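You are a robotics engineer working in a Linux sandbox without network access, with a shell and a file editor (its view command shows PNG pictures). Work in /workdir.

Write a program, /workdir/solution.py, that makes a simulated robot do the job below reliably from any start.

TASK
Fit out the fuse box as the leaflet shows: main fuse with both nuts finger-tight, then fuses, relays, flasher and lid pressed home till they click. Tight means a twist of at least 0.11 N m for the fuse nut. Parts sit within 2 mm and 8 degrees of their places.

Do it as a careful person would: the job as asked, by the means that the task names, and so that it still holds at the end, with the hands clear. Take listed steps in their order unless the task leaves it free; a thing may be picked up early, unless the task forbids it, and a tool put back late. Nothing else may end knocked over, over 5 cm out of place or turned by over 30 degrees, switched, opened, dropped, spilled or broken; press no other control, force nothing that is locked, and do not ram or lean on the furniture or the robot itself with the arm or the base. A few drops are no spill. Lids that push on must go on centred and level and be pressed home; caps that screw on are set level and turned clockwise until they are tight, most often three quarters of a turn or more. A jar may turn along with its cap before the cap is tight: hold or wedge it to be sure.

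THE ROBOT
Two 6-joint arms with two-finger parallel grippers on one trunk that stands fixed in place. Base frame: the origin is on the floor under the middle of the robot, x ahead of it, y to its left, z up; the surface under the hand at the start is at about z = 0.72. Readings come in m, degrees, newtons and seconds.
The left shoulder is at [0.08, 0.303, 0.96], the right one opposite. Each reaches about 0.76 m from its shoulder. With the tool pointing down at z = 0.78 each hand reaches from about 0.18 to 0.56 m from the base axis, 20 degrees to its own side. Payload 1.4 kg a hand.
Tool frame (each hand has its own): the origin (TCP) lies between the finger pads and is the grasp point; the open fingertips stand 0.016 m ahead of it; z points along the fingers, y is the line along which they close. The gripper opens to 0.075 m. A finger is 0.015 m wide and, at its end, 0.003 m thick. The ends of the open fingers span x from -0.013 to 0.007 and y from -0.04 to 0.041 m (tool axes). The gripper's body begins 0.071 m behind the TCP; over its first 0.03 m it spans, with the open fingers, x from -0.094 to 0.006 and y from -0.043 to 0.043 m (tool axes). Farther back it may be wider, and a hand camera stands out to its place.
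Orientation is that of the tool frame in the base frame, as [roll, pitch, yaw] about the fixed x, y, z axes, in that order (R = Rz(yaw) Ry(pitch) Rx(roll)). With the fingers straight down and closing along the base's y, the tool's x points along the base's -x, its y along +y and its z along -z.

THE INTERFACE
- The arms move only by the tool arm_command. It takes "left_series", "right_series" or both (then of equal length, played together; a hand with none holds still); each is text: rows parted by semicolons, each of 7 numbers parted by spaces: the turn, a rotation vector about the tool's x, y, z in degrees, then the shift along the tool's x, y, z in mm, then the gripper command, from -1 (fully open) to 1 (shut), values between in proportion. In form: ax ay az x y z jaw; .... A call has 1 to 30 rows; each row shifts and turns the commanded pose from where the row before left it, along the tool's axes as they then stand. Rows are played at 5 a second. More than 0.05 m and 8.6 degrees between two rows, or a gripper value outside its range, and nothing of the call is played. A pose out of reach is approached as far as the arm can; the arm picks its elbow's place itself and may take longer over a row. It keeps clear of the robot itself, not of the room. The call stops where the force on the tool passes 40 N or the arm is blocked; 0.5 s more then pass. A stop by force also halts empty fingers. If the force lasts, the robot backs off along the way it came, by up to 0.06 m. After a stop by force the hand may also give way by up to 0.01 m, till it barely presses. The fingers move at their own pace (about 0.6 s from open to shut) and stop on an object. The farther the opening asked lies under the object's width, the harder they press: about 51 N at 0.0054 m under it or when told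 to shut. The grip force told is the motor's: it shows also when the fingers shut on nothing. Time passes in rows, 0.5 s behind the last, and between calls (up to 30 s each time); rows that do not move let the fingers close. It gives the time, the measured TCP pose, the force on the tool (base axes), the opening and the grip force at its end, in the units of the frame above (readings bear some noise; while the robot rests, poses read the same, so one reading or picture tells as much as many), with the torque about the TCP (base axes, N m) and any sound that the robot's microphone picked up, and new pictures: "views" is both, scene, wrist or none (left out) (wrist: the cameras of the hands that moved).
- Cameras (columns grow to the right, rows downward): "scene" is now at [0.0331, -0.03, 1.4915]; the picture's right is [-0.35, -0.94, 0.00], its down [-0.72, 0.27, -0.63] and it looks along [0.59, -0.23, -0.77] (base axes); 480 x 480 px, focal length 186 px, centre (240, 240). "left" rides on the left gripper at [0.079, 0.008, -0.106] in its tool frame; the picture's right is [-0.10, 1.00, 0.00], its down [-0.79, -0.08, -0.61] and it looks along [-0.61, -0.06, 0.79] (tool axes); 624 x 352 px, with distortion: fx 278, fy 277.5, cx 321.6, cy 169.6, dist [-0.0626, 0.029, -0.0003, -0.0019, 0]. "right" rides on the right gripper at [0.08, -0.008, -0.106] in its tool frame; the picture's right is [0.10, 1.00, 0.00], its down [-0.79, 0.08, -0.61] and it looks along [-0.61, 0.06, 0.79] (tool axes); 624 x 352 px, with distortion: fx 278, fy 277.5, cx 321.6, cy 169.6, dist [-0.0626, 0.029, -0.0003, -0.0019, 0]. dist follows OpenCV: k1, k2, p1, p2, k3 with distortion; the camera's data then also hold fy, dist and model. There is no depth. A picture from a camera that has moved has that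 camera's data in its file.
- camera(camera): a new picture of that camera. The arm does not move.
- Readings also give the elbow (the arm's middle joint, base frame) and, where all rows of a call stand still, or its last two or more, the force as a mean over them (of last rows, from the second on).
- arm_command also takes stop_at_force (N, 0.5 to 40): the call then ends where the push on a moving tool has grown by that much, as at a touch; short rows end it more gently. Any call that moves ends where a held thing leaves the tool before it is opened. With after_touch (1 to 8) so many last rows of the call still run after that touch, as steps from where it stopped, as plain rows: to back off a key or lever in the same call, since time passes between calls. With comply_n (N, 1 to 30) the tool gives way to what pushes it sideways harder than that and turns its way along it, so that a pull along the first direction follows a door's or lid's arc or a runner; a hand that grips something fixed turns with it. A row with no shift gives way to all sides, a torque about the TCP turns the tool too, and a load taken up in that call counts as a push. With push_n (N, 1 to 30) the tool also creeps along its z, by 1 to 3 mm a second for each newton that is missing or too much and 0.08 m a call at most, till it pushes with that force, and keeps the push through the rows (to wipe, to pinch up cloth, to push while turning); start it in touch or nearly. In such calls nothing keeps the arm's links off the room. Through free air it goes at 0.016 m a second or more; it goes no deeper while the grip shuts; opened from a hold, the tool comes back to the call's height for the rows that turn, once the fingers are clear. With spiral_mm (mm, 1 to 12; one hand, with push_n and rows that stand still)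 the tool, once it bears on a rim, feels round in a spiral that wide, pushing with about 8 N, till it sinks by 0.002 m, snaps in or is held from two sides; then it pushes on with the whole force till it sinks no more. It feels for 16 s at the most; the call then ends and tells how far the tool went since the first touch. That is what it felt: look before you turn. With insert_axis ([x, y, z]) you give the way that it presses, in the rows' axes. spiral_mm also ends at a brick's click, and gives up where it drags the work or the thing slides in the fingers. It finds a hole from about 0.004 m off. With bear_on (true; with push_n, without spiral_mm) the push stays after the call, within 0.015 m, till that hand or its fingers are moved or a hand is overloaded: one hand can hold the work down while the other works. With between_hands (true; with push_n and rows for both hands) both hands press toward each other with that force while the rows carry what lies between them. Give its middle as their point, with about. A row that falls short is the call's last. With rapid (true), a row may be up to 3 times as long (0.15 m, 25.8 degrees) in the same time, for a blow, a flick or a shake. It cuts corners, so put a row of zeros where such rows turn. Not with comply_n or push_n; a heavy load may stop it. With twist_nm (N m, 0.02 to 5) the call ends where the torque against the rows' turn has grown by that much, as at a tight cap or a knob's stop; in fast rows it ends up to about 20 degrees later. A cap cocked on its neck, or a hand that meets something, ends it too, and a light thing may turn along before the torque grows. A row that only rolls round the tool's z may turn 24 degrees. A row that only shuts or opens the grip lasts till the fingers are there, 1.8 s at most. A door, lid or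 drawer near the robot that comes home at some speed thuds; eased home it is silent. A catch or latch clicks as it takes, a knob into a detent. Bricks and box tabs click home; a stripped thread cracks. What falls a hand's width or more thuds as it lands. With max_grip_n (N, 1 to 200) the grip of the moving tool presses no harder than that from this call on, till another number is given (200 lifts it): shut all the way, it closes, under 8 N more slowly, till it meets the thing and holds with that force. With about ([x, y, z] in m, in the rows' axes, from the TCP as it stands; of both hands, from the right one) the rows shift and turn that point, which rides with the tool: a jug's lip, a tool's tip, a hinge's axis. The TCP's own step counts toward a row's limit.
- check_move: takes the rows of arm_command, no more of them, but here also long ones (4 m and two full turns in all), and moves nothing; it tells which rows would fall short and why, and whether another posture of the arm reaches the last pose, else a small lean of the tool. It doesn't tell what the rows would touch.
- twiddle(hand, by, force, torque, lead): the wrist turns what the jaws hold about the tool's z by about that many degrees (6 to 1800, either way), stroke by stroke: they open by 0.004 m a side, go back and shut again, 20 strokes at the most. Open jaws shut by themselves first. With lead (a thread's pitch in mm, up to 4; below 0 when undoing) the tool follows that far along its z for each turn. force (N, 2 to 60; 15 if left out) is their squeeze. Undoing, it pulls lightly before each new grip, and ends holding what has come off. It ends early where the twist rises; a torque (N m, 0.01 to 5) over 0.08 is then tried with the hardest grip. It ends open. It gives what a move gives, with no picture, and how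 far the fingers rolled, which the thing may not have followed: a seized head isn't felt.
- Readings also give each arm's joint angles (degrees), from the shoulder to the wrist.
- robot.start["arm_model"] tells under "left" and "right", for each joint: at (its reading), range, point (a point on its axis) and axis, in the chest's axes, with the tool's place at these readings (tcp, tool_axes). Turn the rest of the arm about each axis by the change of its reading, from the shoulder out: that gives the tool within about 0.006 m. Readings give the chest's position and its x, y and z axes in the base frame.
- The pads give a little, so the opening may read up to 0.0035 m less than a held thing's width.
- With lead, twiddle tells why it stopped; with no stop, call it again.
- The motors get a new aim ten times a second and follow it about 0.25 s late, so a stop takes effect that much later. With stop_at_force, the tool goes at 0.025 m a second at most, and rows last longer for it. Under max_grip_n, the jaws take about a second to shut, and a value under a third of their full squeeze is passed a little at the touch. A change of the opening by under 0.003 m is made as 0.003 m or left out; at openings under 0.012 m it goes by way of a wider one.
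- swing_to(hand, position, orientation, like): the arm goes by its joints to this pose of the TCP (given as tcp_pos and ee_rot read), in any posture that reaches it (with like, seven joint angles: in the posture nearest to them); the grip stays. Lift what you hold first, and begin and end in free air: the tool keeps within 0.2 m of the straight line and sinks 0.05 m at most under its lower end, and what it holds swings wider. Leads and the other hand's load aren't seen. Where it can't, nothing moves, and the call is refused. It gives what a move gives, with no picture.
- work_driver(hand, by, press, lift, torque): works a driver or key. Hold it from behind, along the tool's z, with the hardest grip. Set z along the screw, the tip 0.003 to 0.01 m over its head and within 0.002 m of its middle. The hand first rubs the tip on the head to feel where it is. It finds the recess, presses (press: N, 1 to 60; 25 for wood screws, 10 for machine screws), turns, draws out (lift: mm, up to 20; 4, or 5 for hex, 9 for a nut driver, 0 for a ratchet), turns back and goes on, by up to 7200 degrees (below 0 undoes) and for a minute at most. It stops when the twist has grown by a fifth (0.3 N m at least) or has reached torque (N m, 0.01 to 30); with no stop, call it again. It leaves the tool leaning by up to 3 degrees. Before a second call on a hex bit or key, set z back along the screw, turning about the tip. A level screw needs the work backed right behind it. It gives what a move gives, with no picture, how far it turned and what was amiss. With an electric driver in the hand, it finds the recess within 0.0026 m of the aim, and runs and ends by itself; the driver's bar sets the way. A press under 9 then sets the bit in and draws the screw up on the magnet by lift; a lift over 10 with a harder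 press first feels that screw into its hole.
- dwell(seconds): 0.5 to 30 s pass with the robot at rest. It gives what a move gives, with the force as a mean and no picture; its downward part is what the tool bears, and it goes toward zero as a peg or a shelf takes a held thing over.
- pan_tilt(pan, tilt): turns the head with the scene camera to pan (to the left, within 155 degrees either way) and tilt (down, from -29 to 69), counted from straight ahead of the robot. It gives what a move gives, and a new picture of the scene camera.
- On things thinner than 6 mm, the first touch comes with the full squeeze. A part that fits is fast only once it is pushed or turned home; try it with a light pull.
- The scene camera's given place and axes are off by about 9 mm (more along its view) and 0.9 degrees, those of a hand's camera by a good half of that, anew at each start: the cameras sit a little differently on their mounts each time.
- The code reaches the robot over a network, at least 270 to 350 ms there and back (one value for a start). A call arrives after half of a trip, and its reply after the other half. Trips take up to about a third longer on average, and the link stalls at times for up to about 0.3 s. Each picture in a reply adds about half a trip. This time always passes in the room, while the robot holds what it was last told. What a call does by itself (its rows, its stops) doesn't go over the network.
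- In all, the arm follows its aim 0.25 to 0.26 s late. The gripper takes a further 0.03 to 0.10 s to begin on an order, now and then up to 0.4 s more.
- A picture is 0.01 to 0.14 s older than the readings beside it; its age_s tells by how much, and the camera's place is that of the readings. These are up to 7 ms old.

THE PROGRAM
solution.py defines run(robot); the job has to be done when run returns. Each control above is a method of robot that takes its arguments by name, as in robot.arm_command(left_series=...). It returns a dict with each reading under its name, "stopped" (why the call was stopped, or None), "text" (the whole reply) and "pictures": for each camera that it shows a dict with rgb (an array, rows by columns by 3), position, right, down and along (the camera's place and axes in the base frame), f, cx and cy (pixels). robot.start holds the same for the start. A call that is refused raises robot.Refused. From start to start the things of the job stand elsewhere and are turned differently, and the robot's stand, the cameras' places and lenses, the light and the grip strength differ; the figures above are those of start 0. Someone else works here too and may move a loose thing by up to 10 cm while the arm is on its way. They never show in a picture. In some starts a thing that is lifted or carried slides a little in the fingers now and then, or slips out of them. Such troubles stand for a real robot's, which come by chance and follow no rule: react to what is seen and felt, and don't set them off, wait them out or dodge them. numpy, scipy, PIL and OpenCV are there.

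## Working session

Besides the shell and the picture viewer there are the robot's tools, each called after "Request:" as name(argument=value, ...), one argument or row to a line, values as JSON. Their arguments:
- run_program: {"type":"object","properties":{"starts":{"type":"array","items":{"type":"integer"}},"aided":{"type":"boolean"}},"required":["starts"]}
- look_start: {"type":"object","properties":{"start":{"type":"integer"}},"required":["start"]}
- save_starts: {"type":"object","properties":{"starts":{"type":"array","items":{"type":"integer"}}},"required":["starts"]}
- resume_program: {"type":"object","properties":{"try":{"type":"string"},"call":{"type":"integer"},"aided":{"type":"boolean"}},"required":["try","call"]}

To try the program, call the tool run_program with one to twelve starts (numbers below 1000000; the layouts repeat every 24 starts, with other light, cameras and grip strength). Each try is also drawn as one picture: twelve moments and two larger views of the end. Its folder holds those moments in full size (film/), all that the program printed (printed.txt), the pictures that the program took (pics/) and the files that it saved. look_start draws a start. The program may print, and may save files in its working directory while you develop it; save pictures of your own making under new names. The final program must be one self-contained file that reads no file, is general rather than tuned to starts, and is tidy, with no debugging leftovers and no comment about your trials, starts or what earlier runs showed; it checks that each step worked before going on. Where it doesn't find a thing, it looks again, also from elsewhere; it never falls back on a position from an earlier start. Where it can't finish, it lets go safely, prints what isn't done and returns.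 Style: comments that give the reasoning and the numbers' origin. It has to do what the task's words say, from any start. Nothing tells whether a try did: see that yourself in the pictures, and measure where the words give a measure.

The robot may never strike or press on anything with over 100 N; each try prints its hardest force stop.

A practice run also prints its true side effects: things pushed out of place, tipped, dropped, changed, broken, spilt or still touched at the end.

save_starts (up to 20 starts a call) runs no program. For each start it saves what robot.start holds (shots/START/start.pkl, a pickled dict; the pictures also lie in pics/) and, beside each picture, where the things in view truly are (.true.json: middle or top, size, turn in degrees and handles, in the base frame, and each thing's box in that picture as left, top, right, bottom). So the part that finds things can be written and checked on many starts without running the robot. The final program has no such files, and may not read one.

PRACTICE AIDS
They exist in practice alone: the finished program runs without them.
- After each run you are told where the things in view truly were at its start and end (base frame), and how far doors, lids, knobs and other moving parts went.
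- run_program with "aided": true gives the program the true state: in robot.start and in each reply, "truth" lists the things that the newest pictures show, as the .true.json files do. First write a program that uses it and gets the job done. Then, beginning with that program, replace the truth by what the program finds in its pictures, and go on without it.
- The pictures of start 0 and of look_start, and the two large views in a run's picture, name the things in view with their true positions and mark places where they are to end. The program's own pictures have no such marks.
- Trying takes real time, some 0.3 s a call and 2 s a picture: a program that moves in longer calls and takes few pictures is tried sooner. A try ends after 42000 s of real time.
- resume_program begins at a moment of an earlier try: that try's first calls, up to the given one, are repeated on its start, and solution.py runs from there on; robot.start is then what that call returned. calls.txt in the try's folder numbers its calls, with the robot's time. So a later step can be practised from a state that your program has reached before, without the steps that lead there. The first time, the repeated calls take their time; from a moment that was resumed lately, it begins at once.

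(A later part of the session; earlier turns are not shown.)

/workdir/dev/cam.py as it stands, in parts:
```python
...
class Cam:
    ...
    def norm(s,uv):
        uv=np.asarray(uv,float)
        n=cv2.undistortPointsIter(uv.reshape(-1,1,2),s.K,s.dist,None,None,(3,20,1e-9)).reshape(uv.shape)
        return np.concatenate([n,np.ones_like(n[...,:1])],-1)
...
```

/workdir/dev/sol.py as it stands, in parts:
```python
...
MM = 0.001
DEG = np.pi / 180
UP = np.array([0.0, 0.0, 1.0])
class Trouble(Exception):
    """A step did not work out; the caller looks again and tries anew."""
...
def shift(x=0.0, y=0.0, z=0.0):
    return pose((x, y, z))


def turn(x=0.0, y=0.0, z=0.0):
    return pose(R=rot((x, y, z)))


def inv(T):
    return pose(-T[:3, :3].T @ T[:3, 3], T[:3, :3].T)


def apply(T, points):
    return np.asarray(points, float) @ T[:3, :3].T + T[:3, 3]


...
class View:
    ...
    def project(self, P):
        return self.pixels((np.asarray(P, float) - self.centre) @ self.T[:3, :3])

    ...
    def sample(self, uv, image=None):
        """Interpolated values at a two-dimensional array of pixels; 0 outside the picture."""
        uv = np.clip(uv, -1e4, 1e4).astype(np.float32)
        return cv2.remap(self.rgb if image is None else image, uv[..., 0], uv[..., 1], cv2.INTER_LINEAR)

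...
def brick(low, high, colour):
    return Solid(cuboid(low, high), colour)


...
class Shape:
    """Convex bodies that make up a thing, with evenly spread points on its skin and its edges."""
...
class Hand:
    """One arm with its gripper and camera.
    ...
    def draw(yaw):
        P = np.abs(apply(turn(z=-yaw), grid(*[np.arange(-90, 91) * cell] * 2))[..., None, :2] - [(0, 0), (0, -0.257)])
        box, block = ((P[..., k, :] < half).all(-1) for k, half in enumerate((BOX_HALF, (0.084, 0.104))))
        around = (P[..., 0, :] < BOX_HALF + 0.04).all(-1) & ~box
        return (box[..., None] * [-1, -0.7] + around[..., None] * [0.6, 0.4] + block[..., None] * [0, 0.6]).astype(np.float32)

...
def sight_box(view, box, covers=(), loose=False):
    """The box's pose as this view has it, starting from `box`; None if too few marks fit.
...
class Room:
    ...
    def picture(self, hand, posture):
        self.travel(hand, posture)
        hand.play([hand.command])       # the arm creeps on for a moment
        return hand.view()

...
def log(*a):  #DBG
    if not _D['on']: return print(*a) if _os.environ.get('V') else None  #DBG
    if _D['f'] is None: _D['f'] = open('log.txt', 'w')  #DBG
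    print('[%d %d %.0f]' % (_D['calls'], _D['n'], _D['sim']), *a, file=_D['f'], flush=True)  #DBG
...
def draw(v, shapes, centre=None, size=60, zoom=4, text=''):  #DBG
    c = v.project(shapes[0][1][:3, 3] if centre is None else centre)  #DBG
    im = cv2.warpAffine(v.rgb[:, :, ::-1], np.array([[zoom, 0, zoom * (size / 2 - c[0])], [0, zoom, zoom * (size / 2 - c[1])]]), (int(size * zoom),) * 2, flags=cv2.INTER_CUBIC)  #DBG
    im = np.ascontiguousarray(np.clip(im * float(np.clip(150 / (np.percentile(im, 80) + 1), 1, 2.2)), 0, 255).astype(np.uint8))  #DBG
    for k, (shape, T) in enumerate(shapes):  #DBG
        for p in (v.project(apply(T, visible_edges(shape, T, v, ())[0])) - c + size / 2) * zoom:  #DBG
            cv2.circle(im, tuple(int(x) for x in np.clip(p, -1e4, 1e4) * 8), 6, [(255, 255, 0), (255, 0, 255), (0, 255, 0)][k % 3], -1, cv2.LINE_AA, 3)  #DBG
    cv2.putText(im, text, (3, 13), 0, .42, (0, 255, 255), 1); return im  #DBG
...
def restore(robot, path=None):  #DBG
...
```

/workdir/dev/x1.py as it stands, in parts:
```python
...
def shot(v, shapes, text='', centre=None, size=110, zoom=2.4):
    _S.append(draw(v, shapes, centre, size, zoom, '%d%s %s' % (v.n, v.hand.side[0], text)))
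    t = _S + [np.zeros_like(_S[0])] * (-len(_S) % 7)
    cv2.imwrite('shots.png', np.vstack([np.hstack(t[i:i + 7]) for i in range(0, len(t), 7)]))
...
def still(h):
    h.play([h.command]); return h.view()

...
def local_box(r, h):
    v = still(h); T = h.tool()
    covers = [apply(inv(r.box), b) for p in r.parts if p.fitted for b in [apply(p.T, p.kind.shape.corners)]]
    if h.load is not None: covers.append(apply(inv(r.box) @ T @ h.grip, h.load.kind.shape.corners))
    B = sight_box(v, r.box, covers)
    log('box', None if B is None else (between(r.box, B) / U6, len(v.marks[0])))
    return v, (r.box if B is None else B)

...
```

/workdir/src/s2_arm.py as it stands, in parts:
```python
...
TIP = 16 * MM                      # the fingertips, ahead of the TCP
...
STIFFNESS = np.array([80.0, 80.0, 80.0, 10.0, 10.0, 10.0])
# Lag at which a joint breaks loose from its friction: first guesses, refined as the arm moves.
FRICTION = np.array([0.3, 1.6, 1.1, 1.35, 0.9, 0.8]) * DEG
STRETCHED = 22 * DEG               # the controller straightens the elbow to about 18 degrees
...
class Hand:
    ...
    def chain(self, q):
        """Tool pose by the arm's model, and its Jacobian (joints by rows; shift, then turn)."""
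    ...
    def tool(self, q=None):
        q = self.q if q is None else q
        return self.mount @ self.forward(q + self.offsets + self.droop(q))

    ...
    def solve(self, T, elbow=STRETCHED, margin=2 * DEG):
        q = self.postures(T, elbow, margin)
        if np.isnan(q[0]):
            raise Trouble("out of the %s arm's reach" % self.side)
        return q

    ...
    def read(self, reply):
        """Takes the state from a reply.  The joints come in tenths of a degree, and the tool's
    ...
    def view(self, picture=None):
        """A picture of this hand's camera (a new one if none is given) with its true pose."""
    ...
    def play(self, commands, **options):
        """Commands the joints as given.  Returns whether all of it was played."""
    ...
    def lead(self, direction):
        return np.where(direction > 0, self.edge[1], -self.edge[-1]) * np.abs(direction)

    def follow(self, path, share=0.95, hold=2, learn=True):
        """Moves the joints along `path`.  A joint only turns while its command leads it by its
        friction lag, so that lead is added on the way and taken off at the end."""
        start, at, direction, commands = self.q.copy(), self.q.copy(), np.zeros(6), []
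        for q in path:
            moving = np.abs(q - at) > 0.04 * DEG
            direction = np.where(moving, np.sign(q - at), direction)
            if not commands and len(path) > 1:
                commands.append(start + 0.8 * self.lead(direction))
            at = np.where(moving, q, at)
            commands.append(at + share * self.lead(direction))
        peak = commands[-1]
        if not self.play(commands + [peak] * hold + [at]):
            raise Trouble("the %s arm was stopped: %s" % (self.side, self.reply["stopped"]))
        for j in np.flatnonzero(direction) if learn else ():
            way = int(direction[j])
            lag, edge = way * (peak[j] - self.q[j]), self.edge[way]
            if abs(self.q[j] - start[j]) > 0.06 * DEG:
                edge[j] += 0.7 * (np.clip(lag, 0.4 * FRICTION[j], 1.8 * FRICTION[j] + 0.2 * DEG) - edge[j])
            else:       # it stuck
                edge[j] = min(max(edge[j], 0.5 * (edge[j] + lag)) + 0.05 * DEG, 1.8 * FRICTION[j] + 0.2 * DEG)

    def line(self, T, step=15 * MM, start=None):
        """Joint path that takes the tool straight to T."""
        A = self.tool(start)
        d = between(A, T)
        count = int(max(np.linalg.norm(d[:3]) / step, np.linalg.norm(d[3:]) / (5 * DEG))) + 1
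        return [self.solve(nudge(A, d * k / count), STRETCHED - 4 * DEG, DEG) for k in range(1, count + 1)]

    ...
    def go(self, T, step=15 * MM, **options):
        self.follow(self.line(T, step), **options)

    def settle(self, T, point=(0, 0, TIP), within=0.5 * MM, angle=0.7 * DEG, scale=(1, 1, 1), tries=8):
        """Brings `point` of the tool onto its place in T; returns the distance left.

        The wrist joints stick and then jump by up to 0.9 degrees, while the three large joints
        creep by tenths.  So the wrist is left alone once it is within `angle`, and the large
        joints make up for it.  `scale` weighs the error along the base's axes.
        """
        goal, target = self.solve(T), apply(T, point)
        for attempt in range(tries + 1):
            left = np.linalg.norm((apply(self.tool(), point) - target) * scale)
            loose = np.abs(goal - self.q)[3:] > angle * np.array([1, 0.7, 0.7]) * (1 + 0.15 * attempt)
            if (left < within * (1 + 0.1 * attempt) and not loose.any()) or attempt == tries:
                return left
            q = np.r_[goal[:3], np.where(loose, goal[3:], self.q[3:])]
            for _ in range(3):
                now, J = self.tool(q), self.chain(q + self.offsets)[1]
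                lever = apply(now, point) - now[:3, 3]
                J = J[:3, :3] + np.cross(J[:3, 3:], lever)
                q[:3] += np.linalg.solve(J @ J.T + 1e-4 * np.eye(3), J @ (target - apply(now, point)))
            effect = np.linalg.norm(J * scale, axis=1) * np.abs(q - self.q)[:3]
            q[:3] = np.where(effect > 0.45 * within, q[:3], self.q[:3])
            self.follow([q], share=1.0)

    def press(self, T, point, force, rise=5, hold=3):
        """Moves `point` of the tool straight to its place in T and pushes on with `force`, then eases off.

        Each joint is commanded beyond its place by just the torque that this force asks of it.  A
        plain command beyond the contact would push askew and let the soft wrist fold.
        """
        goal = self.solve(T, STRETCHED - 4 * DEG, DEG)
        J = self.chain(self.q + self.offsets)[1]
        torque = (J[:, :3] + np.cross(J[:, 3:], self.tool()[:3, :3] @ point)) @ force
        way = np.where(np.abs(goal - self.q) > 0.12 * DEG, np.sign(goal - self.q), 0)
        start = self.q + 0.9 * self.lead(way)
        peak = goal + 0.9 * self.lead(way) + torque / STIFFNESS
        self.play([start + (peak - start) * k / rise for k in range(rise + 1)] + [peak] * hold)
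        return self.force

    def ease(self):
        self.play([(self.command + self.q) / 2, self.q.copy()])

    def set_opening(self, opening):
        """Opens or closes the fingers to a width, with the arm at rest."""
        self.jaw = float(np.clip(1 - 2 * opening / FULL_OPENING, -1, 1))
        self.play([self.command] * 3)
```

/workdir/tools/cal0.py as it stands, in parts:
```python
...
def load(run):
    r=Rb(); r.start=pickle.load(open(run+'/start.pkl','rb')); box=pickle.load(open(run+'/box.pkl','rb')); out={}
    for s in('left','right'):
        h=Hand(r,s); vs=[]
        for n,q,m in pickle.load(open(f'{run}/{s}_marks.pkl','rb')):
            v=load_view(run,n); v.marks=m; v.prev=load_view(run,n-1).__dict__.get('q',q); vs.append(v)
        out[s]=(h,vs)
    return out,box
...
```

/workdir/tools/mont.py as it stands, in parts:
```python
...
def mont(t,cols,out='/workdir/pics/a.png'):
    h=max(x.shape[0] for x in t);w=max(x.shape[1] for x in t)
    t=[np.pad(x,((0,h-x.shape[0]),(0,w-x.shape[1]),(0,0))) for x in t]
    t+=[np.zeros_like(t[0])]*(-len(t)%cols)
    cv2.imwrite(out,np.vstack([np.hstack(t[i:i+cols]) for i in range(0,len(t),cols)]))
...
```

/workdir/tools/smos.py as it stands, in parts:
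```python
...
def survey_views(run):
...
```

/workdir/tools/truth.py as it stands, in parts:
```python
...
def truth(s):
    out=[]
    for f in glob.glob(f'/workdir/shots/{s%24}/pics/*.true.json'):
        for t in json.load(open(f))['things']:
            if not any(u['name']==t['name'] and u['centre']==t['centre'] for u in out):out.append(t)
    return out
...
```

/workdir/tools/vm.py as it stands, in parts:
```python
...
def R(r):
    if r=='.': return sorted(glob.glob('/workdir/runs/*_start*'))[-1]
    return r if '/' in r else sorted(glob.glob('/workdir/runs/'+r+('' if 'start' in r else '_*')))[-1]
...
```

View /workdir/pics/a.png

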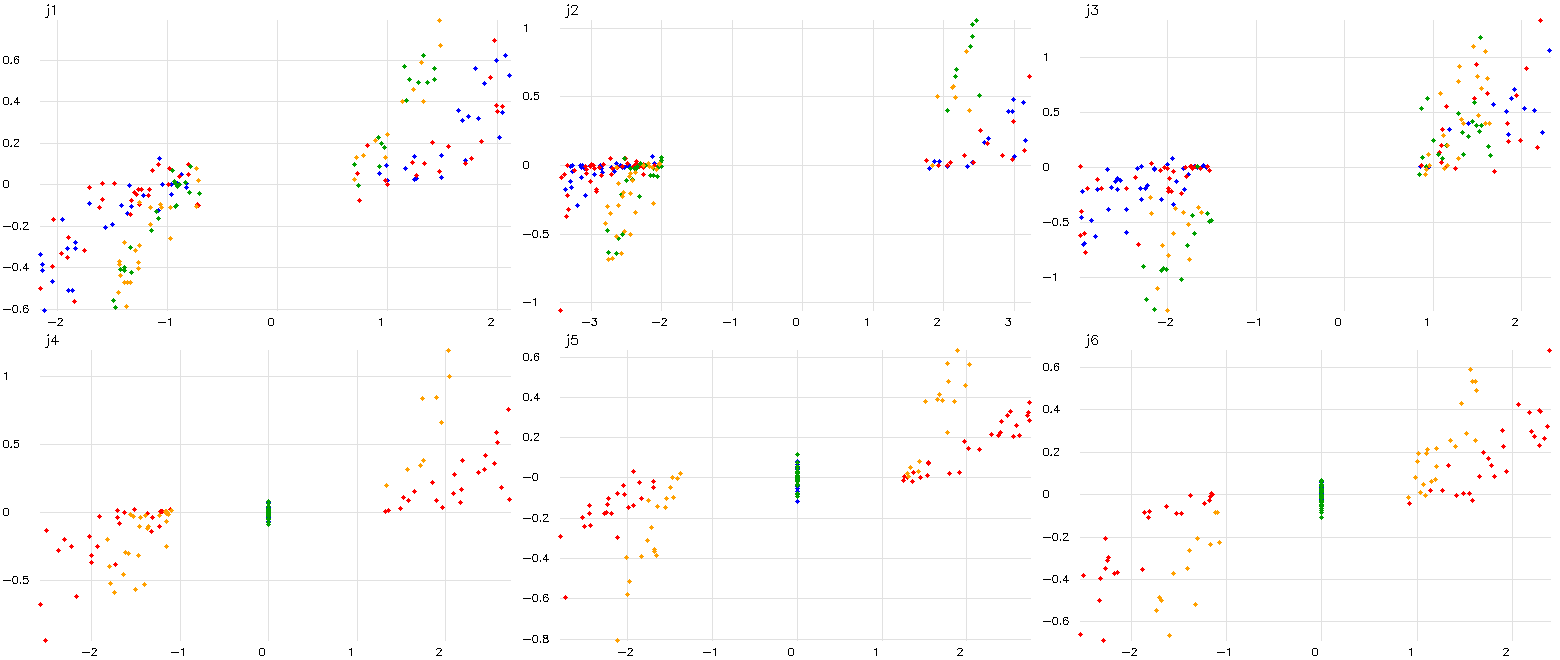

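```bash
cd /workdir; python3 - <<'E'
s=open('src/s2_arm.py').read()
a=s.index('    def follow(self');b=s.index('    def line(self')
s=s[:a]+'''    def learn(self, missed, way, gain):
        """A joint that fell short has more friction than was thought, one that overshot has less."""
        for j in np.flatnonzero(way):
            edge = self.edge[int(way[j])]
            edge[j] = np.clip(edge[j] + gain[j] * np.clip(missed[j] * way[j], -0.6 * DEG, 0.6 * DEG), 0.1 * DEG, FRICTION[j] + 1.5 * DEG)

    def must_play(self, commands, **options):
        if not self.play(commands, **options):
            raise Trouble("the %s arm was stopped: %s" % (self.side, self.reply["stopped"]))

    def follow(self, path, learn=True):
        """Moves the joints along `path`.  A joint only turns while its command leads it by its
        friction lag, so that lead is added on the way and taken off at the end."""
        at, way, commands = self.q.copy(), np.zeros(6), []
        for q in path:
            moving = np.abs(q - at) > 0.04 * DEG
            way = np.where(moving, np.sign(q - at), way)
            if not commands:
                commands.append(at + 0.8 * self.lead(way))
            at = np.where(moving, q, at)
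            commands.append(at + self.lead(way))
        self.must_play(commands + commands[-1:] * 2 + [at])
        if learn:
            self.learn(at - self.q, way, np.full(6, 0.6))

    def kick(self, step, **options):
        """A small step of the joints.  A lead that lasts for only one row moves a joint by 0.3 of what
        it has beyond the friction, which gives finer steps than stick and slip otherwise allow."""
        start, way = self.q.copy(), np.sign(step)
        short = np.abs(step) < 0.35 * DEG
        held = start + np.where(short, 0, step + self.lead(way))
        peak = held + np.where(short, step / 0.3 + self.lead(way) + 0.2 * DEG * way, 0)
        self.must_play([held] * (0 if short.all() else 2) + [peak, start + step], **options)
        self.learn(start + step - self.q, way, np.where(short, 1.0, 0.5))

'''+s[b:]
a=s.index('    def settle(self');b=s.index('    def press(self')
s=s[:a]+'''    def lever(self, point):
        """How `point` of the tool moves with each joint (by rows)."""
        T, J = self.chain(self.q + self.offsets)
        return J[:, :3] + np.cross(J[:, 3:], T[:3, :3] @ point)

    def settle(self, T, point=(0, 0, TIP), within=0.5 * MM, angle=0.7 * DEG, scale=(1, 1, 1), tries=10):
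        """Brings `point` of the tool onto its place in the pose T; returns the distance left.

        T may be a function that tells the pose from a new picture.  The wrist is left alone once it
        is within `angle`, and the large joints make up for it.  `scale` weighs the error along the
        base's axes.
        """
        options = {"views": "wrist"} if callable(T) else {}
        if callable(T):
            self.play([self.command], **options)
        for attempt in range(tries + 1):
            goal = T(self.view(self.reply["pictures"][self.side])) if callable(T) else T
            error = apply(goal, point) - apply(self.tool(), point)
            left, step = np.linalg.norm(error * scale), self.solve(goal) - self.q
            step[3:] *= np.abs(step[3:]) > angle * np.array([1, 0.7, 0.7]) * (1 + 0.15 * attempt)
            if (left < within * (1 + 0.1 * attempt) and not step[3:].any()) or attempt == tries:
                log('settled', attempt, error / MM)  #DBG
                return left
            J = self.lever(point)
            step[:3] = np.linalg.solve(J[:3] @ J[:3].T + 1e-4 * np.eye(3), J[:3] @ (error - step[3:] @ J[3:]))
            step[:3] *= np.linalg.norm(J[:3] * scale, axis=1) * np.abs(step[:3]) > 0.45 * within
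            self.kick(step, **options)

    def dip(self, force, rows=4):
        """Lowers the tool by the shoulder alone until it bears with about `force`: a way that is known
        exactly, since the other joints stay stuck."""
        down = -self.lever((0, 0, TIP))[1, 2] * np.eye(6)[1]
        start = self.q + 0.9 * self.lead(np.sign(down))
        extra = force * down / STIFFNESS + 0.1 * self.lead(np.sign(down))
        self.play([start + extra * k / rows for k in range(rows + 1)] + [start + extra] * 2 + [self.q.copy()], views="wrist")

'''+s[b:]
s=s.replace('''        J = self.chain(self.q + self.offsets)[1]
        torque = (J[:, :3] + np.cross(J[:, 3:], self.tool()[:3, :3] @ point)) @ force
''','''        torque = self.lever(point) @ force
''')
s=s.replace("FRICTION = np.array([0.3, 1.6, 1.1, 1.35, 0.9, 0.8])","FRICTION = np.array([0.6, 1.7, 1.1, 1.3, 1.1, 0.9])")
open('src/s2_arm.py','w').write(s)
E
cat > dev/e7.py <<'E'

def box_in(r, h, v):
    covers = [apply(inv(r.box) @ p.T, p.kind.shape.corners) for p in r.parts if p.fitted]
    if h.load is not None: covers.append(apply(inv(r.box) @ v.tool @ h.grip, h.load.kind.shape.corners))
    B = sight_box(v, r.box, covers); r.B = r.box if B is None else B
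    return r.B

def run(robot):
    r = restore(robot); L, h = r.hands; p = h.load
    h.edge[1][0] = .75 * DEG; h.edge[-1][0] = .85 * DEG
    point = apply(h.grip, (0, 0, p.kind.shape.low[2]))
    goal = lambda B, up, dx=0, dy=0: B @ shift(dx * MM, dy * MM, (7.04 + up) * MM) @ p.seat @ inv(h.grip)
    J = h.lever(point)[1]; drift = r.box[:3, :3].T @ (J / -J[2]); log('drift', drift)
    for dx, dy in [(0, 0), (0, .7), (0, -.7), (0, 1.4), (0, -1.4), (0, 2.1), (0, -2.1), (1, 0), (-1, 0), (2, 0), (-2, 0), (3, 0), (-3, 0), (1, 1), (-1, -1), (0, 0)]:
        a = (dx - 2 * drift[0], dy - 2 * drift[1])
        h.go(goal(r.box, 4, *a), learn=False)
        h.settle(lambda v: goal(box_in(r, h, v), 2, *a), point, .3 * MM, scale=(1, 1, .5)); s = at(r, h, r.B)
        h.dip(3.5); box_in(r, h, h.view(h.reply['pictures'][h.side]))
        log('TRY', dx, dy, 'aim', (s[:3] + drift * (s[2] - 7.04)), 'got', at(r, h, r.B), h.force)
    for F in (6, 12, 18, 24, 30):
        h.press(shift(z=-.002) @ h.tool(), point, -F * UP); box_in(r, h, h.view()); log('F', F, at(r, h, r.B), h.force, h.moment, [l for l in h.reply['text'].splitlines() if not l.startswith(('left_', 'right_', 'time', 'chest', 'head'))])
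        shot(L.view(), [(p.kind.shape, r.box @ p.seat)], size=70, zoom=3.77)
        h.ease(); h.ease(); v, B2 = local_box(r, h); log('  eased', at(r, h, B2), h.force)
    h.set_opening(.013); h.load = None; h.go(shift(z=.03) @ h.tool())
    for v in (still(h), L.view()): shot(v, [(p.kind.shape, r.box @ p.seat)], size=70, zoom=3.77)
E
tools/build dev/x1.py dev/e7.py; python3 -c "import solution"
```

```text
(no output)
```

Request:
resume_program(
  try="019_start3",
  call=243,
)

```text
start 3: the program ran to its end; ended at 788 s after 191 calls; force stops 0; side effects: none; picture: runs/023_start3/film.png
truly, at the start (base frame, m): main fuse middle [0.268, 0.255, 0.726], turned -102.0 degrees; ten amp fuse middle [0.617, -0.233, 0.722], turned -136.0 degrees; fifteen amp fuse middle [0.625, -0.338, 0.722], turned 114.0 degrees; twenty amp fuse middle [0.619, -0.176, 0.722], turned -163.0 degrees; ten amp fuse middle [0.451, -0.165, 0.726], turned 90.0 degrees; thirty amp fuse middle [0.36, -0.146, 0.722], turned -64.0 degrees; fifteen amp fuse middle [0.297, -0.241, 0.722], turned -12.0 degrees; five amp fuse middle [0.623, -0.122, 0.722], turned -152.0 degrees; twenty amp fuse middle [0.281, -0.309, 0.722], turned -39.0 degrees; horn relay middle [0.353, -0.421, 0.734], turned -37.0 degrees; fan relay middle [0.613, 0.019, 0.734], turned 42.0 degrees; pump relay middle [0.609, -0.049, 0.734], turned 36.0 degrees; flasher unit middle [0.304, -0.076, 0.734], turned -170.0 degrees; cartridge fuse middle [0.5, -0.442, 0.726], turned 111.0 degrees; cartridge fuse middle [0.651, -0.425, 0.726], turned -102.0 degrees; fuse nut middle [0.347, 0.01, 0.725], turned -167.0 degrees
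truly, at the end (base frame, m): main fuse middle [0.268, 0.255, 0.726], turned -102.0 degrees; ten amp fuse middle [0.617, -0.233, 0.722], turned -136.0 degrees; fifteen amp fuse middle [0.625, -0.338, 0.722], turned 114.0 degrees; twenty amp fuse middle [0.619, -0.176, 0.722], turned -163.0 degrees; ten amp fuse middle [0.451, -0.165, 0.726], turned 90.0 degrees; thirty amp fuse middle [0.434, -0.057, 0.751], turned 86.0 degrees; fifteen amp fuse middle [0.297, -0.241, 0.722], turned -12.0 degrees; twenty amp fuse middle [0.281, -0.309, 0.722], turned -39.0 degrees; horn relay middle [0.353, -0.421, 0.734], turned -37.0 degrees; fan relay middle [0.613, 0.019, 0.734], turned 42.0 degrees; pump relay middle [0.609, -0.049, 0.734], turned 36.0 degrees; flasher unit middle [0.304, -0.076, 0.734], turned -170.0 degrees; cartridge fuse middle [0.651, -0.425, 0.726], turned -102.0 degrees; fuse nut middle [0.347, 0.01, 0.725], turned -167.0 degrees; fuse nut middle [0.257, -0.081, 0.725], turned -115.0 degrees; fuse box lid middle [0.527, 0.196, 0.749], turned 75.0 degrees
```

```bash
cd /workdir; cat runs/023_start3/log.txt | cut -c1-250
```

```text
[0 0 0] restore /workdir/runs/019_start3/cp/0000475.8_above.pkl 475.8
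[0 0 0] drift [ 0.   -0.   -0.01  0.    0.    0.  ]
[0 0 0] drift [ 0.01 -0.01  0.    0.01 -0.    0.01]
[0 0 0] drift [-0.34 -0.27 -1.  ]
[4 3 482] settled 2 [ 0.01  0.03 -0.08]
[5 4 485] TRY 0 0 aim [-0.04 -0.05  7.04] got [ 0.06  0.4   6.84 -0.07  0.16  0.17] [-0.4  0.9  1.2]
[16 14 501] settled 9 [ 0.35 -0.12 -0.14]
[17 15 504] TRY 0 0.7 aim [-0.4   0.75  7.04] got [-0.52  0.4   6.8  -0.32  0.21  0.23] [-0.5 -0.3 -0.5]
[22 19 513] settled 3 [ 0.04 -0.16 -0.28]
[23 20 515] TRY 0 -0.7 aim [-0.14 -0.62  7.04] got [-0.16  0.4   6.89 -0.02  0.45  0.35] [-0.5  0.3  1.2]
[33 29 531] settled 8 [ 0.09 -0.04 -0.03]
[34 30 534] TRY 0 1.4 aim [-0.1   1.43  7.04] got [-0.33  0.4   5.83 -0.26  0.23  0.1 ] [0.5 1.3 2.2]
[46 41 554] settled 10 [-0.81 -0.36 -0.19]
[47 42 556] TRY 0 -1.4 aim [ 0.72 -1.02  7.04] got [ 0.42  0.34  6.78  0.56  0.46 -0.19] [0.3 1.  1.4]
[55 49 569] settled 6 [ 0.24 -0.15  0.07]
[56 50 572] TRY 0 2.1 aim [-0.22  2.25  7.04] got [-0.31  2.22  7.2  -0.12  0.31 -0.29] [1.6 0.2 3.1]
[63 56 583] settled 5 [ 0.19 -0.08 -0.33]
[64 57 586] TRY 0 -2.1 aim [-0.31 -2.12  7.04] got [-0.55 -2.19  7.16 -0.07  0.15 -0.04] [2.9 0.5 2.2]
[69 61 595] settled 3 [0.34 0.15 0.12]
[70 62 597] TRY 1 0 aim [ 0.72 -0.15  7.04] got [ 0.95  0.41  6.86 -0.09  0.36  0.14] [ 0.3 -0.1  0.1]
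[77 68 609] settled 5 [0.22 0.3  0.24]
[78 69 612] TRY -1 0 aim [-1.11 -0.25  7.04] got [-0.96  0.39  7.24  0.    0.1  -0.29] [ 1.3 -0.4  0.6]
[90 80 632] settled 10 [ 0.93 -1.37 -0.24]
[91 81 634] TRY 2 0 aim [0.88 1.23 7.04] got [ 0.94  0.43  7.1  -0.49  0.37  0.19] [ 0.9  0.3 -0.3]
[98 87 646] settled 5 [ 0.12 -0.24 -0.09]
[99 88 649] TRY -2 0 aim [-2.17  0.2   7.04] got [-2.09  0.05  6.66 -0.08  0.14  0.19] [-0.5 -0.1  0.3]
[111 99 668] settled 10 [-0.61  0.08 -0.45]
[112 100 671] TRY 3 0 aim [ 3.45 -0.16  7.04] got [ 3.14 -0.33  6.74 -0.56  0.41  0.09] [1.7 0.8 3.1]
[120 107 684] settled 6 [ 0.19 -0.26 -0.36]
[121 108 686] TRY -3 0 aim [-3.34  0.15  7.04] got [-3.37  0.12  7.09 -0.04  0.13  0.21] [-0.5  1.3  1.1]
[129 115 700] settled 6 [ 0.05  0.15 -0.17]
[130 116 703] TRY 1 1 aim [0.9  0.8  7.04] got [ 0.86  0.4   6.07 -0.56  0.45  0.32] [-0.5  0.5  1.6]
[140 125 720] settled 8 [-0.27  0.08 -0.44]
[141 126 723] TRY -1 -1 aim [-0.88 -1.18  7.04] got [-0.77  0.38  6.17  0.9  -0.04 -0.06] [0.5 1.  2.7]
[150 134 738] settled 7 [0.38 0.23 0.33]
[151 135 740] TRY 0 0 aim [-0.25 -0.17  7.04] got [-0.15  0.4   6.03 -0.    0.7   0.18] [-0.7 -0.4  0.6]
[152 136 743] F 6 [-0.15  0.42  5.3   0.01  0.79  0.23] [-0.37 -0.63  7.95] [-0.02  0.02  0.03] ["right joints allow a turn about the tool's z of: [80.0, -70.0]"]
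[155 138 748] box (array([-0.81,  0.51, -0.18,  0.  , -0.  , -0.04]), 10)
[155 138 748]   eased [-0.14  0.42  5.29  0.01  0.74  0.23] [-0.49 -0.24  2.86]
[156 139 751] F 12 [-0.15  0.44  3.46  0.    0.77  0.22] [-0.66 -1.17 13.61] [-0.04  0.04  0.  ] ["right joints allow a turn about the tool's z of: [80.0, -60.0]"]
[159 141 756] box (array([-1.08,  0.75, -0.18, -0.  ,  0.02, -0.01]), 10)
[159 141 756]   eased [-0.14  0.43  3.43  0.    0.72  0.23] [-0.82 -0.05  3.81]
[160 142 760] F 18 [-0.23  0.41  0.53  0.02  0.98  0.29] [ 0.66 -0.53 20.31] [ 0.    0.18 -0.02] ["right joints allow a turn about the tool's z of: [80.0, -50.0]", 'heard: snap']
[163 144 764] box (array([-1.13,  0.61, -0.21, -0.08, -0.05, -0.08]), 8)
[163 144 764]   eased [-0.21  0.4   0.56  0.    0.88  0.28] [0.2  0.67 3.89]
[164 145 768] F 24 [-1.    0.55  0.7  -0.33  0.76  0.65] [-0.58 -1.28 26.37] [ 0.02  0.15 -0.04] ["right joints allow a turn about the tool's z of: [80.0, -50.0]"]
[167 147 773] box (array([-1.14,  0.68, -0.28, -0.08, -0.05, -0.08]), 8)
[167 147 773]   eased [-0.19  0.4   0.54  0.01  0.88  0.29] [ 0.03 -0.05  4.84]
[168 148 776] F 30 [ -7.11  -2.94 -11.22  -0.9    2.08   0.14] [ 0.57 -0.76 29.53] [0.04 0.13 0.01] ["right joints allow a turn about the tool's z of: [80.0, -50.0]"]
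[171 150 781] box (array([-1.13,  0.64, -0.16, -0.08, -0.04, -0.09]), 8)
[171 150 781]   eased [-0.17  0.41  0.51  0.01  0.87  0.3 ] [-0.24  0.24  4.48]
```

```bash
cd /workdir
cat tools/truth.py; python3 - <<'E'
import pickle,numpy as np,json,glob
B=pickle.load(open('dev/boxes.pkl','rb'));print(type(B),list(B.items())[:1] if isinstance(B,dict) else B[:1])
T=json.load(open(glob.glob('shots/3/pics/*scene*.true.json')[0]));print(T.keys())
for f in glob.glob('shots/3/pics/*.true.json'):
    for t in json.load(open(f))['things']:
        if t['name'] in('fuse box lid','main fuse','fuse nut'):print(f[-20:],t)
E
```

```text
import json,glob,numpy as np
def truth(s):
    out=[]
    for f in glob.glob(f'/workdir/shots/{s%24}/pics/*.true.json'):
        for t in json.load(open(f))['things']:
            if not any(u['name']==t['name'] and u['centre']==t['centre'] for u in out):out.append(t)
    return out
JOB=('fuse','relay','flasher')
if __name__=='__main__':
    for s in range(24):
        T=[t for t in truth(s) if any(k in t['name'] for k in JOB) and t['name']!='fuse block']
        d=[min(np.hypot(t['centre'][0]-.06,t['centre'][1]-y) for y in(.3,-.3)) for t in T]
        print(s,len(T),'min %.2f'%min(d),*['%s %.3f;'%(t['name'].replace(' amp fuse','').replace('fuse box ',''),x) for t,x in zip(T,d) if x>.63])
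<class 'dict'> [(0, array([[ 0.99026807,  0.1391731 ,  0.        ,  0.548     ],
       [-0.1391731 ,  0.99026807,  0.        , -0.188     ],
       [ 0.        ,  0.        ,  1.        ,  0.748     ],
       [ 0.        ,  0.        ,  0.        ,  1.        ]]))]
dict_keys(['time_s', 'things'])
/000_scene.true.json {'name': 'main fuse', 'centre': [0.268, 0.255, 0.726], 'size': [0.068, 0.018, 0.012], 'yaw': -102.0, 'tilt': 0, 'foot_top_z': [0.72, 0.732], 'box': [153, 282, 172, 289]}
/000_scene.true.json {'name': 'fuse nut', 'centre': [0.347, 0.01, 0.725], 'size': [0.015, 0.013, 0.01], 'yaw': -167.0, 'tilt': 0, 'foot_top_z': [0.72, 0.73]}
/000_right.true.json {'name': 'main fuse', 'centre': [0.268, 0.255, 0.726], 'size': [0.068, 0.018, 0.012], 'yaw': -102.0, 'tilt': 0, 'foot_top_z': [0.72, 0.732], 'box': [629, 49, 653, 72]}
/000_right.true.json {'name': 'fuse nut', 'centre': [0.347, 0.01, 0.725], 'size': [0.015, 0.013, 0.01], 'yaw': -167.0, 'tilt': 0, 'foot_top_z': [0.72, 0.73], 'box': [472, 87, 485, 99]}
s/000_left.true.json {'name': 'main fuse', 'centre': [0.268, 0.255, 0.726], 'size': [0.068, 0.018, 0.012], 'yaw': -102.0, 'tilt': 0, 'foot_top_z': [0.72, 0.732], 'box': [462, -5, 525, 18]}
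s/000_left.true.json {'name': 'fuse nut', 'centre': [0.347, 0.01, 0.725], 'size': [0.015, 0.013, 0.01], 'yaw': -167.0, 'tilt': 0, 'foot_top_z': [0.72, 0.73], 'box': [283, 99, 296, 112]}
```

```bash
cd /workdir; cat tools/smos.py tools/mont.py tools/vm.py; ls runs; du -sh runs; df -h . | tail -1
```

```text
# smos.py RUN... : mosaic of the survey in box frame
import sys;sys.path[:0]=['/workdir/dev','/workdir/tools']
from vm import *
import pickle
def survey_views(run):
    out,cal=pickle.load(open(run+'/survey.pkl','rb'));box,cal=pickle.load(open(run+'/cal2.pkl','rb'))
    st=pickle.load(open(run+'/start.pkl','rb'))
    class Rb: start=st
    H={s:Hand(Rb,s) for s in cal}
    for s in cal: H[s].set_errors(cal[s])
    V=[]
    for s in out:
        for n in out[s]:
            v=load_view(run,n);v.hand=H[s];v.tool=H[s].tool(v.q);v.T=v.tool@H[s].eye;V.append(v)
    return V,box,H
def mosaic(V,box,cell=1e-3,z=-0.028,xr=(0.36,-0.34),yr=(0.48,-0.52)):
    xs=np.arange(*xr,-cell);ys=np.arange(*yr,-cell);P=apply(box,grid(xs,ys,z))
    best=np.zeros(P.shape[:2]);im=np.zeros(P.shape,np.uint8)
    for v in V:
        uv=v.project(P);d=P-v.centre;r=np.linalg.norm(d,axis=2)
        w=v.sample(uv,v.free)*(-d[...,2]/r)**2/r*((d@v.T[:3,2])>0.5*r)
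        m=w>best;im[m]=v.sample(uv)[m];best[m]=w[m]
    return im[:,:,::-1].copy()
if __name__=='__main__':
    t=[]
    for r in sys.argv[2:]:
        V,box,H=survey_views(R(r));im=mosaic(V,box,float(sys.argv[1])*MM);cv2.putText(im,r+' %d'%len(V),(3,14),0,.5,(0,255,255),1);t.append(im)
    mont(t,2)
import cv2,pickle,numpy as np,sys
def load(run,n): return pickle.load(open(f'/workdir/runs/{run}/r{n:03d}.pkl','rb'))
def mont(t,cols,out='/workdir/pics/a.png'):
    h=max(x.shape[0] for x in t);w=max(x.shape[1] for x in t)
    t=[np.pad(x,((0,h-x.shape[0]),(0,w-x.shape[1]),(0,0))) for x in t]
    t+=[np.zeros_like(t[0])]*(-len(t)%cols)
    cv2.imwrite(out,np.vstack([np.hstack(t[i:i+cols]) for i in range(0,len(t),cols)]))
if __name__=='__main__':
    run=sys.argv[1];cols=int(sys.argv[2]);sc=float(sys.argv[3]);t=[]
    for a in sys.argv[4:]:
        for c,p in load(run,int(a))['pictures'].items():
            im=cv2.resize(np.ascontiguousarray(p['rgb'][:,:,::-1]),None,fx=sc,fy=sc,interpolation=cv2.INTER_AREA if sc<1 else cv2.INTER_CUBIC)
            cv2.putText(im,a+c[0],(3,14),0,.5,(0,255,255),1);t.append(im)
    mont(t,cols)
# vm.py RUN cols scale n1 n2 a-b ... : montage of kept views
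import sys;sys.path[:0]=['/workdir/dev','/workdir/tools']
from sol import *; from mont import *
import glob
def R(r):
    if r=='.': return sorted(glob.glob('/workdir/runs/*_start*'))[-1]
    return r if '/' in r else sorted(glob.glob('/workdir/runs/'+r+('' if 'start' in r else '_*')))[-1]
def nums(args):
    return [n for a in args for n in (range(int(a.split('-')[0]),int(a.split('-')[1])+1) if '-' in a else [int(a)])]
if __name__=='__main__':
    run=R(sys.argv[1]);t=[];args=sys.argv[4:];crop=None
    if args[0].startswith('c'): crop=[int(x) for x in args[0][1:].split(',')] if len(args[0])>1 else [222,60,200,150];args=args[1:]
    for n in nums(args):
        v=load_view(run,n);im=v.rgb[:,:,::-1]
        if crop: im=im[crop[1]:crop[1]+crop[3],crop[0]:crop[0]+crop[2]]
        sc=float(sys.argv[3]);im=cv2.resize(np.ascontiguousarray(im),None,fx=sc,fy=sc,interpolation=cv2.INTER_AREA if sc<1 else cv2.INTER_CUBIC)
        cv2.putText(im,'%d%s'%(n,v.side[0]),(3,14),0,.5,(0,255,255),1);t.append(im)
    mont(t,int(sys.argv[2]))
002_start1
004_start0
005_start0
006_start0
007_start0
008_start0
009_start0
010_start0
011_start0
011_start12
012_start12
013_start18
014_start18
015_start0
016_start0
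017_start10
017_start11
017_start14
017_start16
017_start18
017_start19
017_start2
017_start20
017_start23
017_start3
017_start7
017_start9
018_start3
019_start3
020_start3
021_start3
022_start3
023_start3
794M	runs
/dev/vda        252G  2.3G   79G   3% /
```

```bash
cd /workdir; python3 - <<'E'
import pickle,numpy as np,sys
sys.path.insert(0,'tools');from truth import truth
B=pickle.load(open('dev/boxes.pkl','rb'))
S=[np.array([.06,.303]),np.array([.06,-.303])]
d=lambda p:'%.2f/%.2f'%tuple(np.linalg.norm(p[:2]-s) for s in S)
for s in range(24):
    b=B[s];T=truth(s)
    st=[b@[.0005,y,0,1] for y in(-.018,-.068)]
    g=lambda n:[d(np.array(t['centre']))+'@%d'%t['yaw'] for t in T if t['name']==n]
    print(s,b[:2,3].round(2),'%3.0f'%np.degrees(np.arctan2(b[1,0],b[0,0])),'studs',*[d(p) for p in st],'main',*g('main fuse'),'nuts',*g('fuse nut'),'lid',*g('fuse box lid'))
print([t for t in truth(0) if 'lid' in t['name']])
E
OMP_NUM_THREADS=1 python3 tools/smos.py 1.1 017_start3 017_start18
```

```text
0 [ 0.55 -0.19]  -8 studs 0.70/0.50 0.74/0.48 main 0.45/0.50@75 nuts 0.57/0.43@-123 0.75/0.44@-139 lid 0.66/0.71@-178
1 [0.48 0.07]   4 studs 0.50/0.55 0.53/0.53 main 0.41/0.69@-153 nuts 0.59/0.63@-134 0.32/0.59@120 lid
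2 [ 0.58 -0.22] -48 studs 0.74/0.51 0.74/0.47 main 0.42/0.74@67 nuts 0.28/0.47@129 lid
3 [ 0.47 -0.06]  -4 studs 0.56/0.47 0.59/0.45 main 0.21/0.60@-102 nuts 0.41/0.42@-167 lid
4 [ 0.58 -0.19] -56 studs 0.71/0.52 0.71/0.47 main 0.23/0.68@-20 nuts 0.32/0.63@-70 0.35/0.60@91 lid
5 [0.5 0. ] -12 studs 0.54/0.52 0.56/0.49 main 0.32/0.60@35 nuts 0.35/0.78@-76 lid
6 [0.44 0.12]  12 studs 0.43/0.55 0.47/0.53 main 0.25/0.65@177 nuts 0.50/0.67@129 0.24/0.59@128 lid
7 [ 0.46 -0.06]  -8 studs 0.55/0.46 0.58/0.43 main 0.39/0.60@49 nuts 0.56/0.65@-8 lid
8 [ 0.51 -0.15]  -8 studs 0.65/0.47 0.68/0.45 main 0.40/0.68@51 nuts 0.50/0.55@114 0.50/0.38@9 lid 0.57/0.71@-18
9 [ 0.33 -0.57] -52 studs 0.92/0.38 0.94/0.38 main 0.25/0.60@-127 nuts 0.33/0.60@28 lid
10 [ 0.56 -0.24] -48 studs 0.74/0.49 0.74/0.45 main 0.39/0.59@2 nuts 0.53/0.73@173 0.61/0.64@49 lid
11 [0.54 0.08]   8 studs 0.54/0.61 0.57/0.59 main 0.34/0.58@-157 nuts 0.49/0.78@115 0.41/0.49@-14 lid
12 [ 0.6  -0.29] -32 studs 0.81/0.53 0.83/0.51 main 0.49/0.70@22 nuts 0.55/0.46@-160 0.52/0.81@-161 lid
13 [ 0.5  -0.17] -16 studs 0.65/0.45 0.68/0.42 main 0.33/0.59@-178 nuts 0.78/0.58@61 lid
14 [ 0.49 -0.1 ]  -4 studs 0.60/0.47 0.63/0.45 main 0.35/0.47@-50 nuts 0.28/0.55@128 lid
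15 [ 0.51 -0.12] -12 studs 0.63/0.47 0.65/0.45 main 0.40/0.48@-144 nuts 0.53/0.57@-136 0.30/0.51@-55 lid
16 [ 0.76 -0.02] -24 studs 0.78/0.74 0.78/0.71 main 0.49/0.65@-71 nuts 0.57/0.31@33 lid
17 [ 0.46 -0.03] -12 studs 0.53/0.47 0.55/0.44 main 0.25/0.57@113 nuts 0.36/0.68@112 0.36/0.43@58 lid
18 [0.66 0.27] -24 studs 0.59/0.81 0.58/0.77 main 0.29/0.43@18 nuts 0.41/0.46@146 lid
19 [ 0.51 -0.06] -20 studs 0.58/0.50 0.60/0.47 main 0.40/0.62@-123 nuts 0.69/0.69@-171 lid
20 [ 0.63 -0.31] -60 studs 0.84/0.56 0.83/0.52 main 0.38/0.65@-125 nuts 0.53/0.60@32 lid
21 [ 0.46 -0.16]  -8 studs 0.62/0.42 0.66/0.40 main 0.45/0.27@138 nuts 0.75/0.63@-115 lid
22 [ 0.44 -0.07]  -4 studs 0.55/0.43 0.58/0.41 main 0.32/0.37@57 nuts 0.40/0.34@-172 lid
23 [ 0.8  -0.41] -60 studs 1.02/0.73 1.01/0.70 main 0.34/0.43@-132 nuts 0.54/0.63@-52 lid
[{'name': 'fuse box lid', 'centre': [0.673, 0.062, 0.749], 'size': [0.197, 0.142, 0.059], 'yaw': -178.0, 'tilt': 0, 'foot_top_z': [0.72, 0.779], 'box': [163, 230, 200, 271]}]
```

View /workdir/pics/a.png

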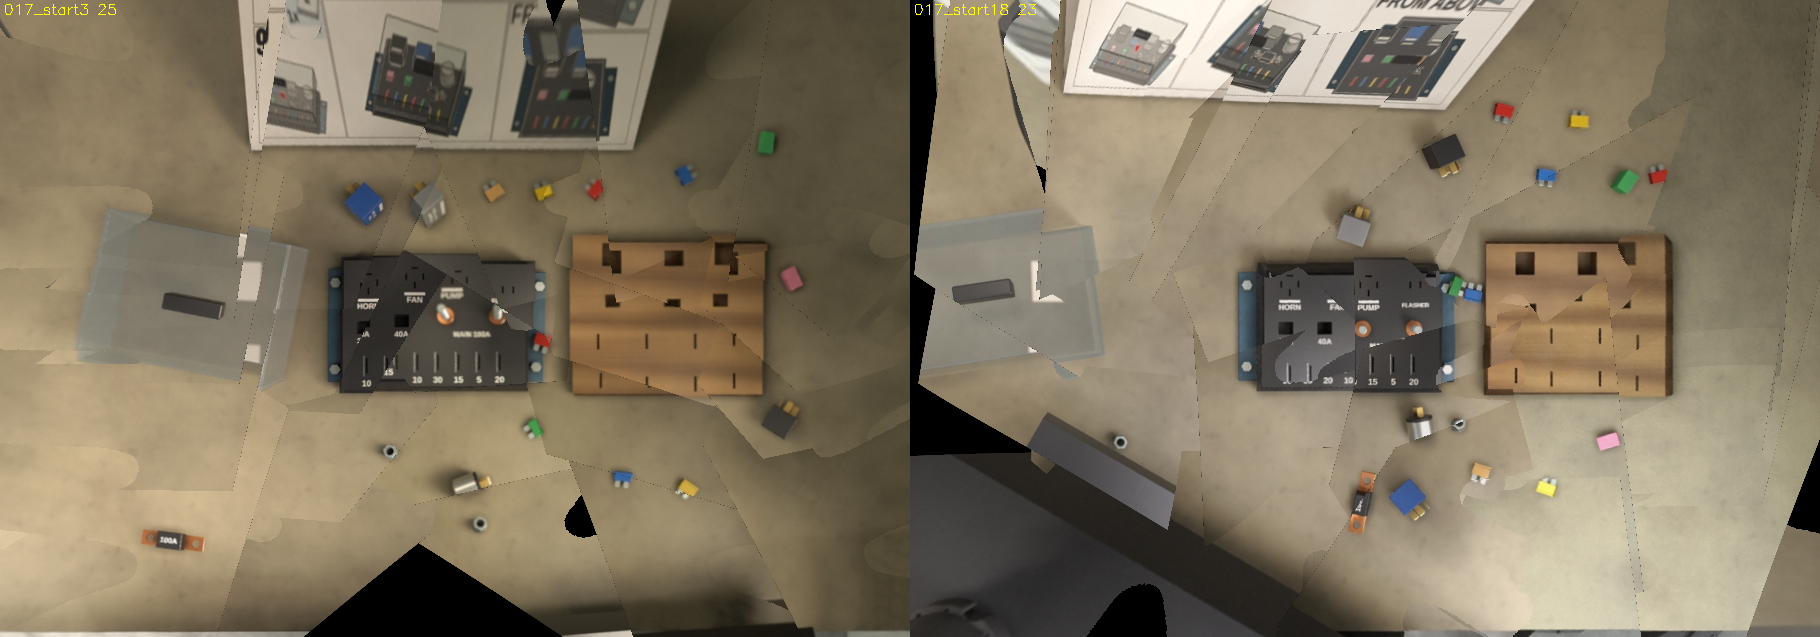

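```bash
cd /workdir; tools/build; cat > /tmp/l.py <<'E'
import sys;sys.path[:0]=['/workdir/dev','/workdir/tools']
from smos import *
V,box,H=survey_views(R('017_start3'))
T=shift(.527,.196,.72)@turn(z=-15*DEG)
S=Shape(brick((-6,-25,45),(6,25,59),'neutral'),brick((-71,-98.5,0),(71,98.5,45),'neutral'))
def sc(v):
    uv=v.project(apply(T,S.corners));return v.sample(uv[None],v.free).mean()
t=[]
for v in sorted(V,key=sc)[::-1][:6]:
    t.append(draw(v,[(S,T)],apply(T,(0,0,.04)),300,2,str(v.n)))
mont(t,3)
E
OMP_NUM_THREADS=1 python3 /tmp/l.py
```

```text
(no output)
```

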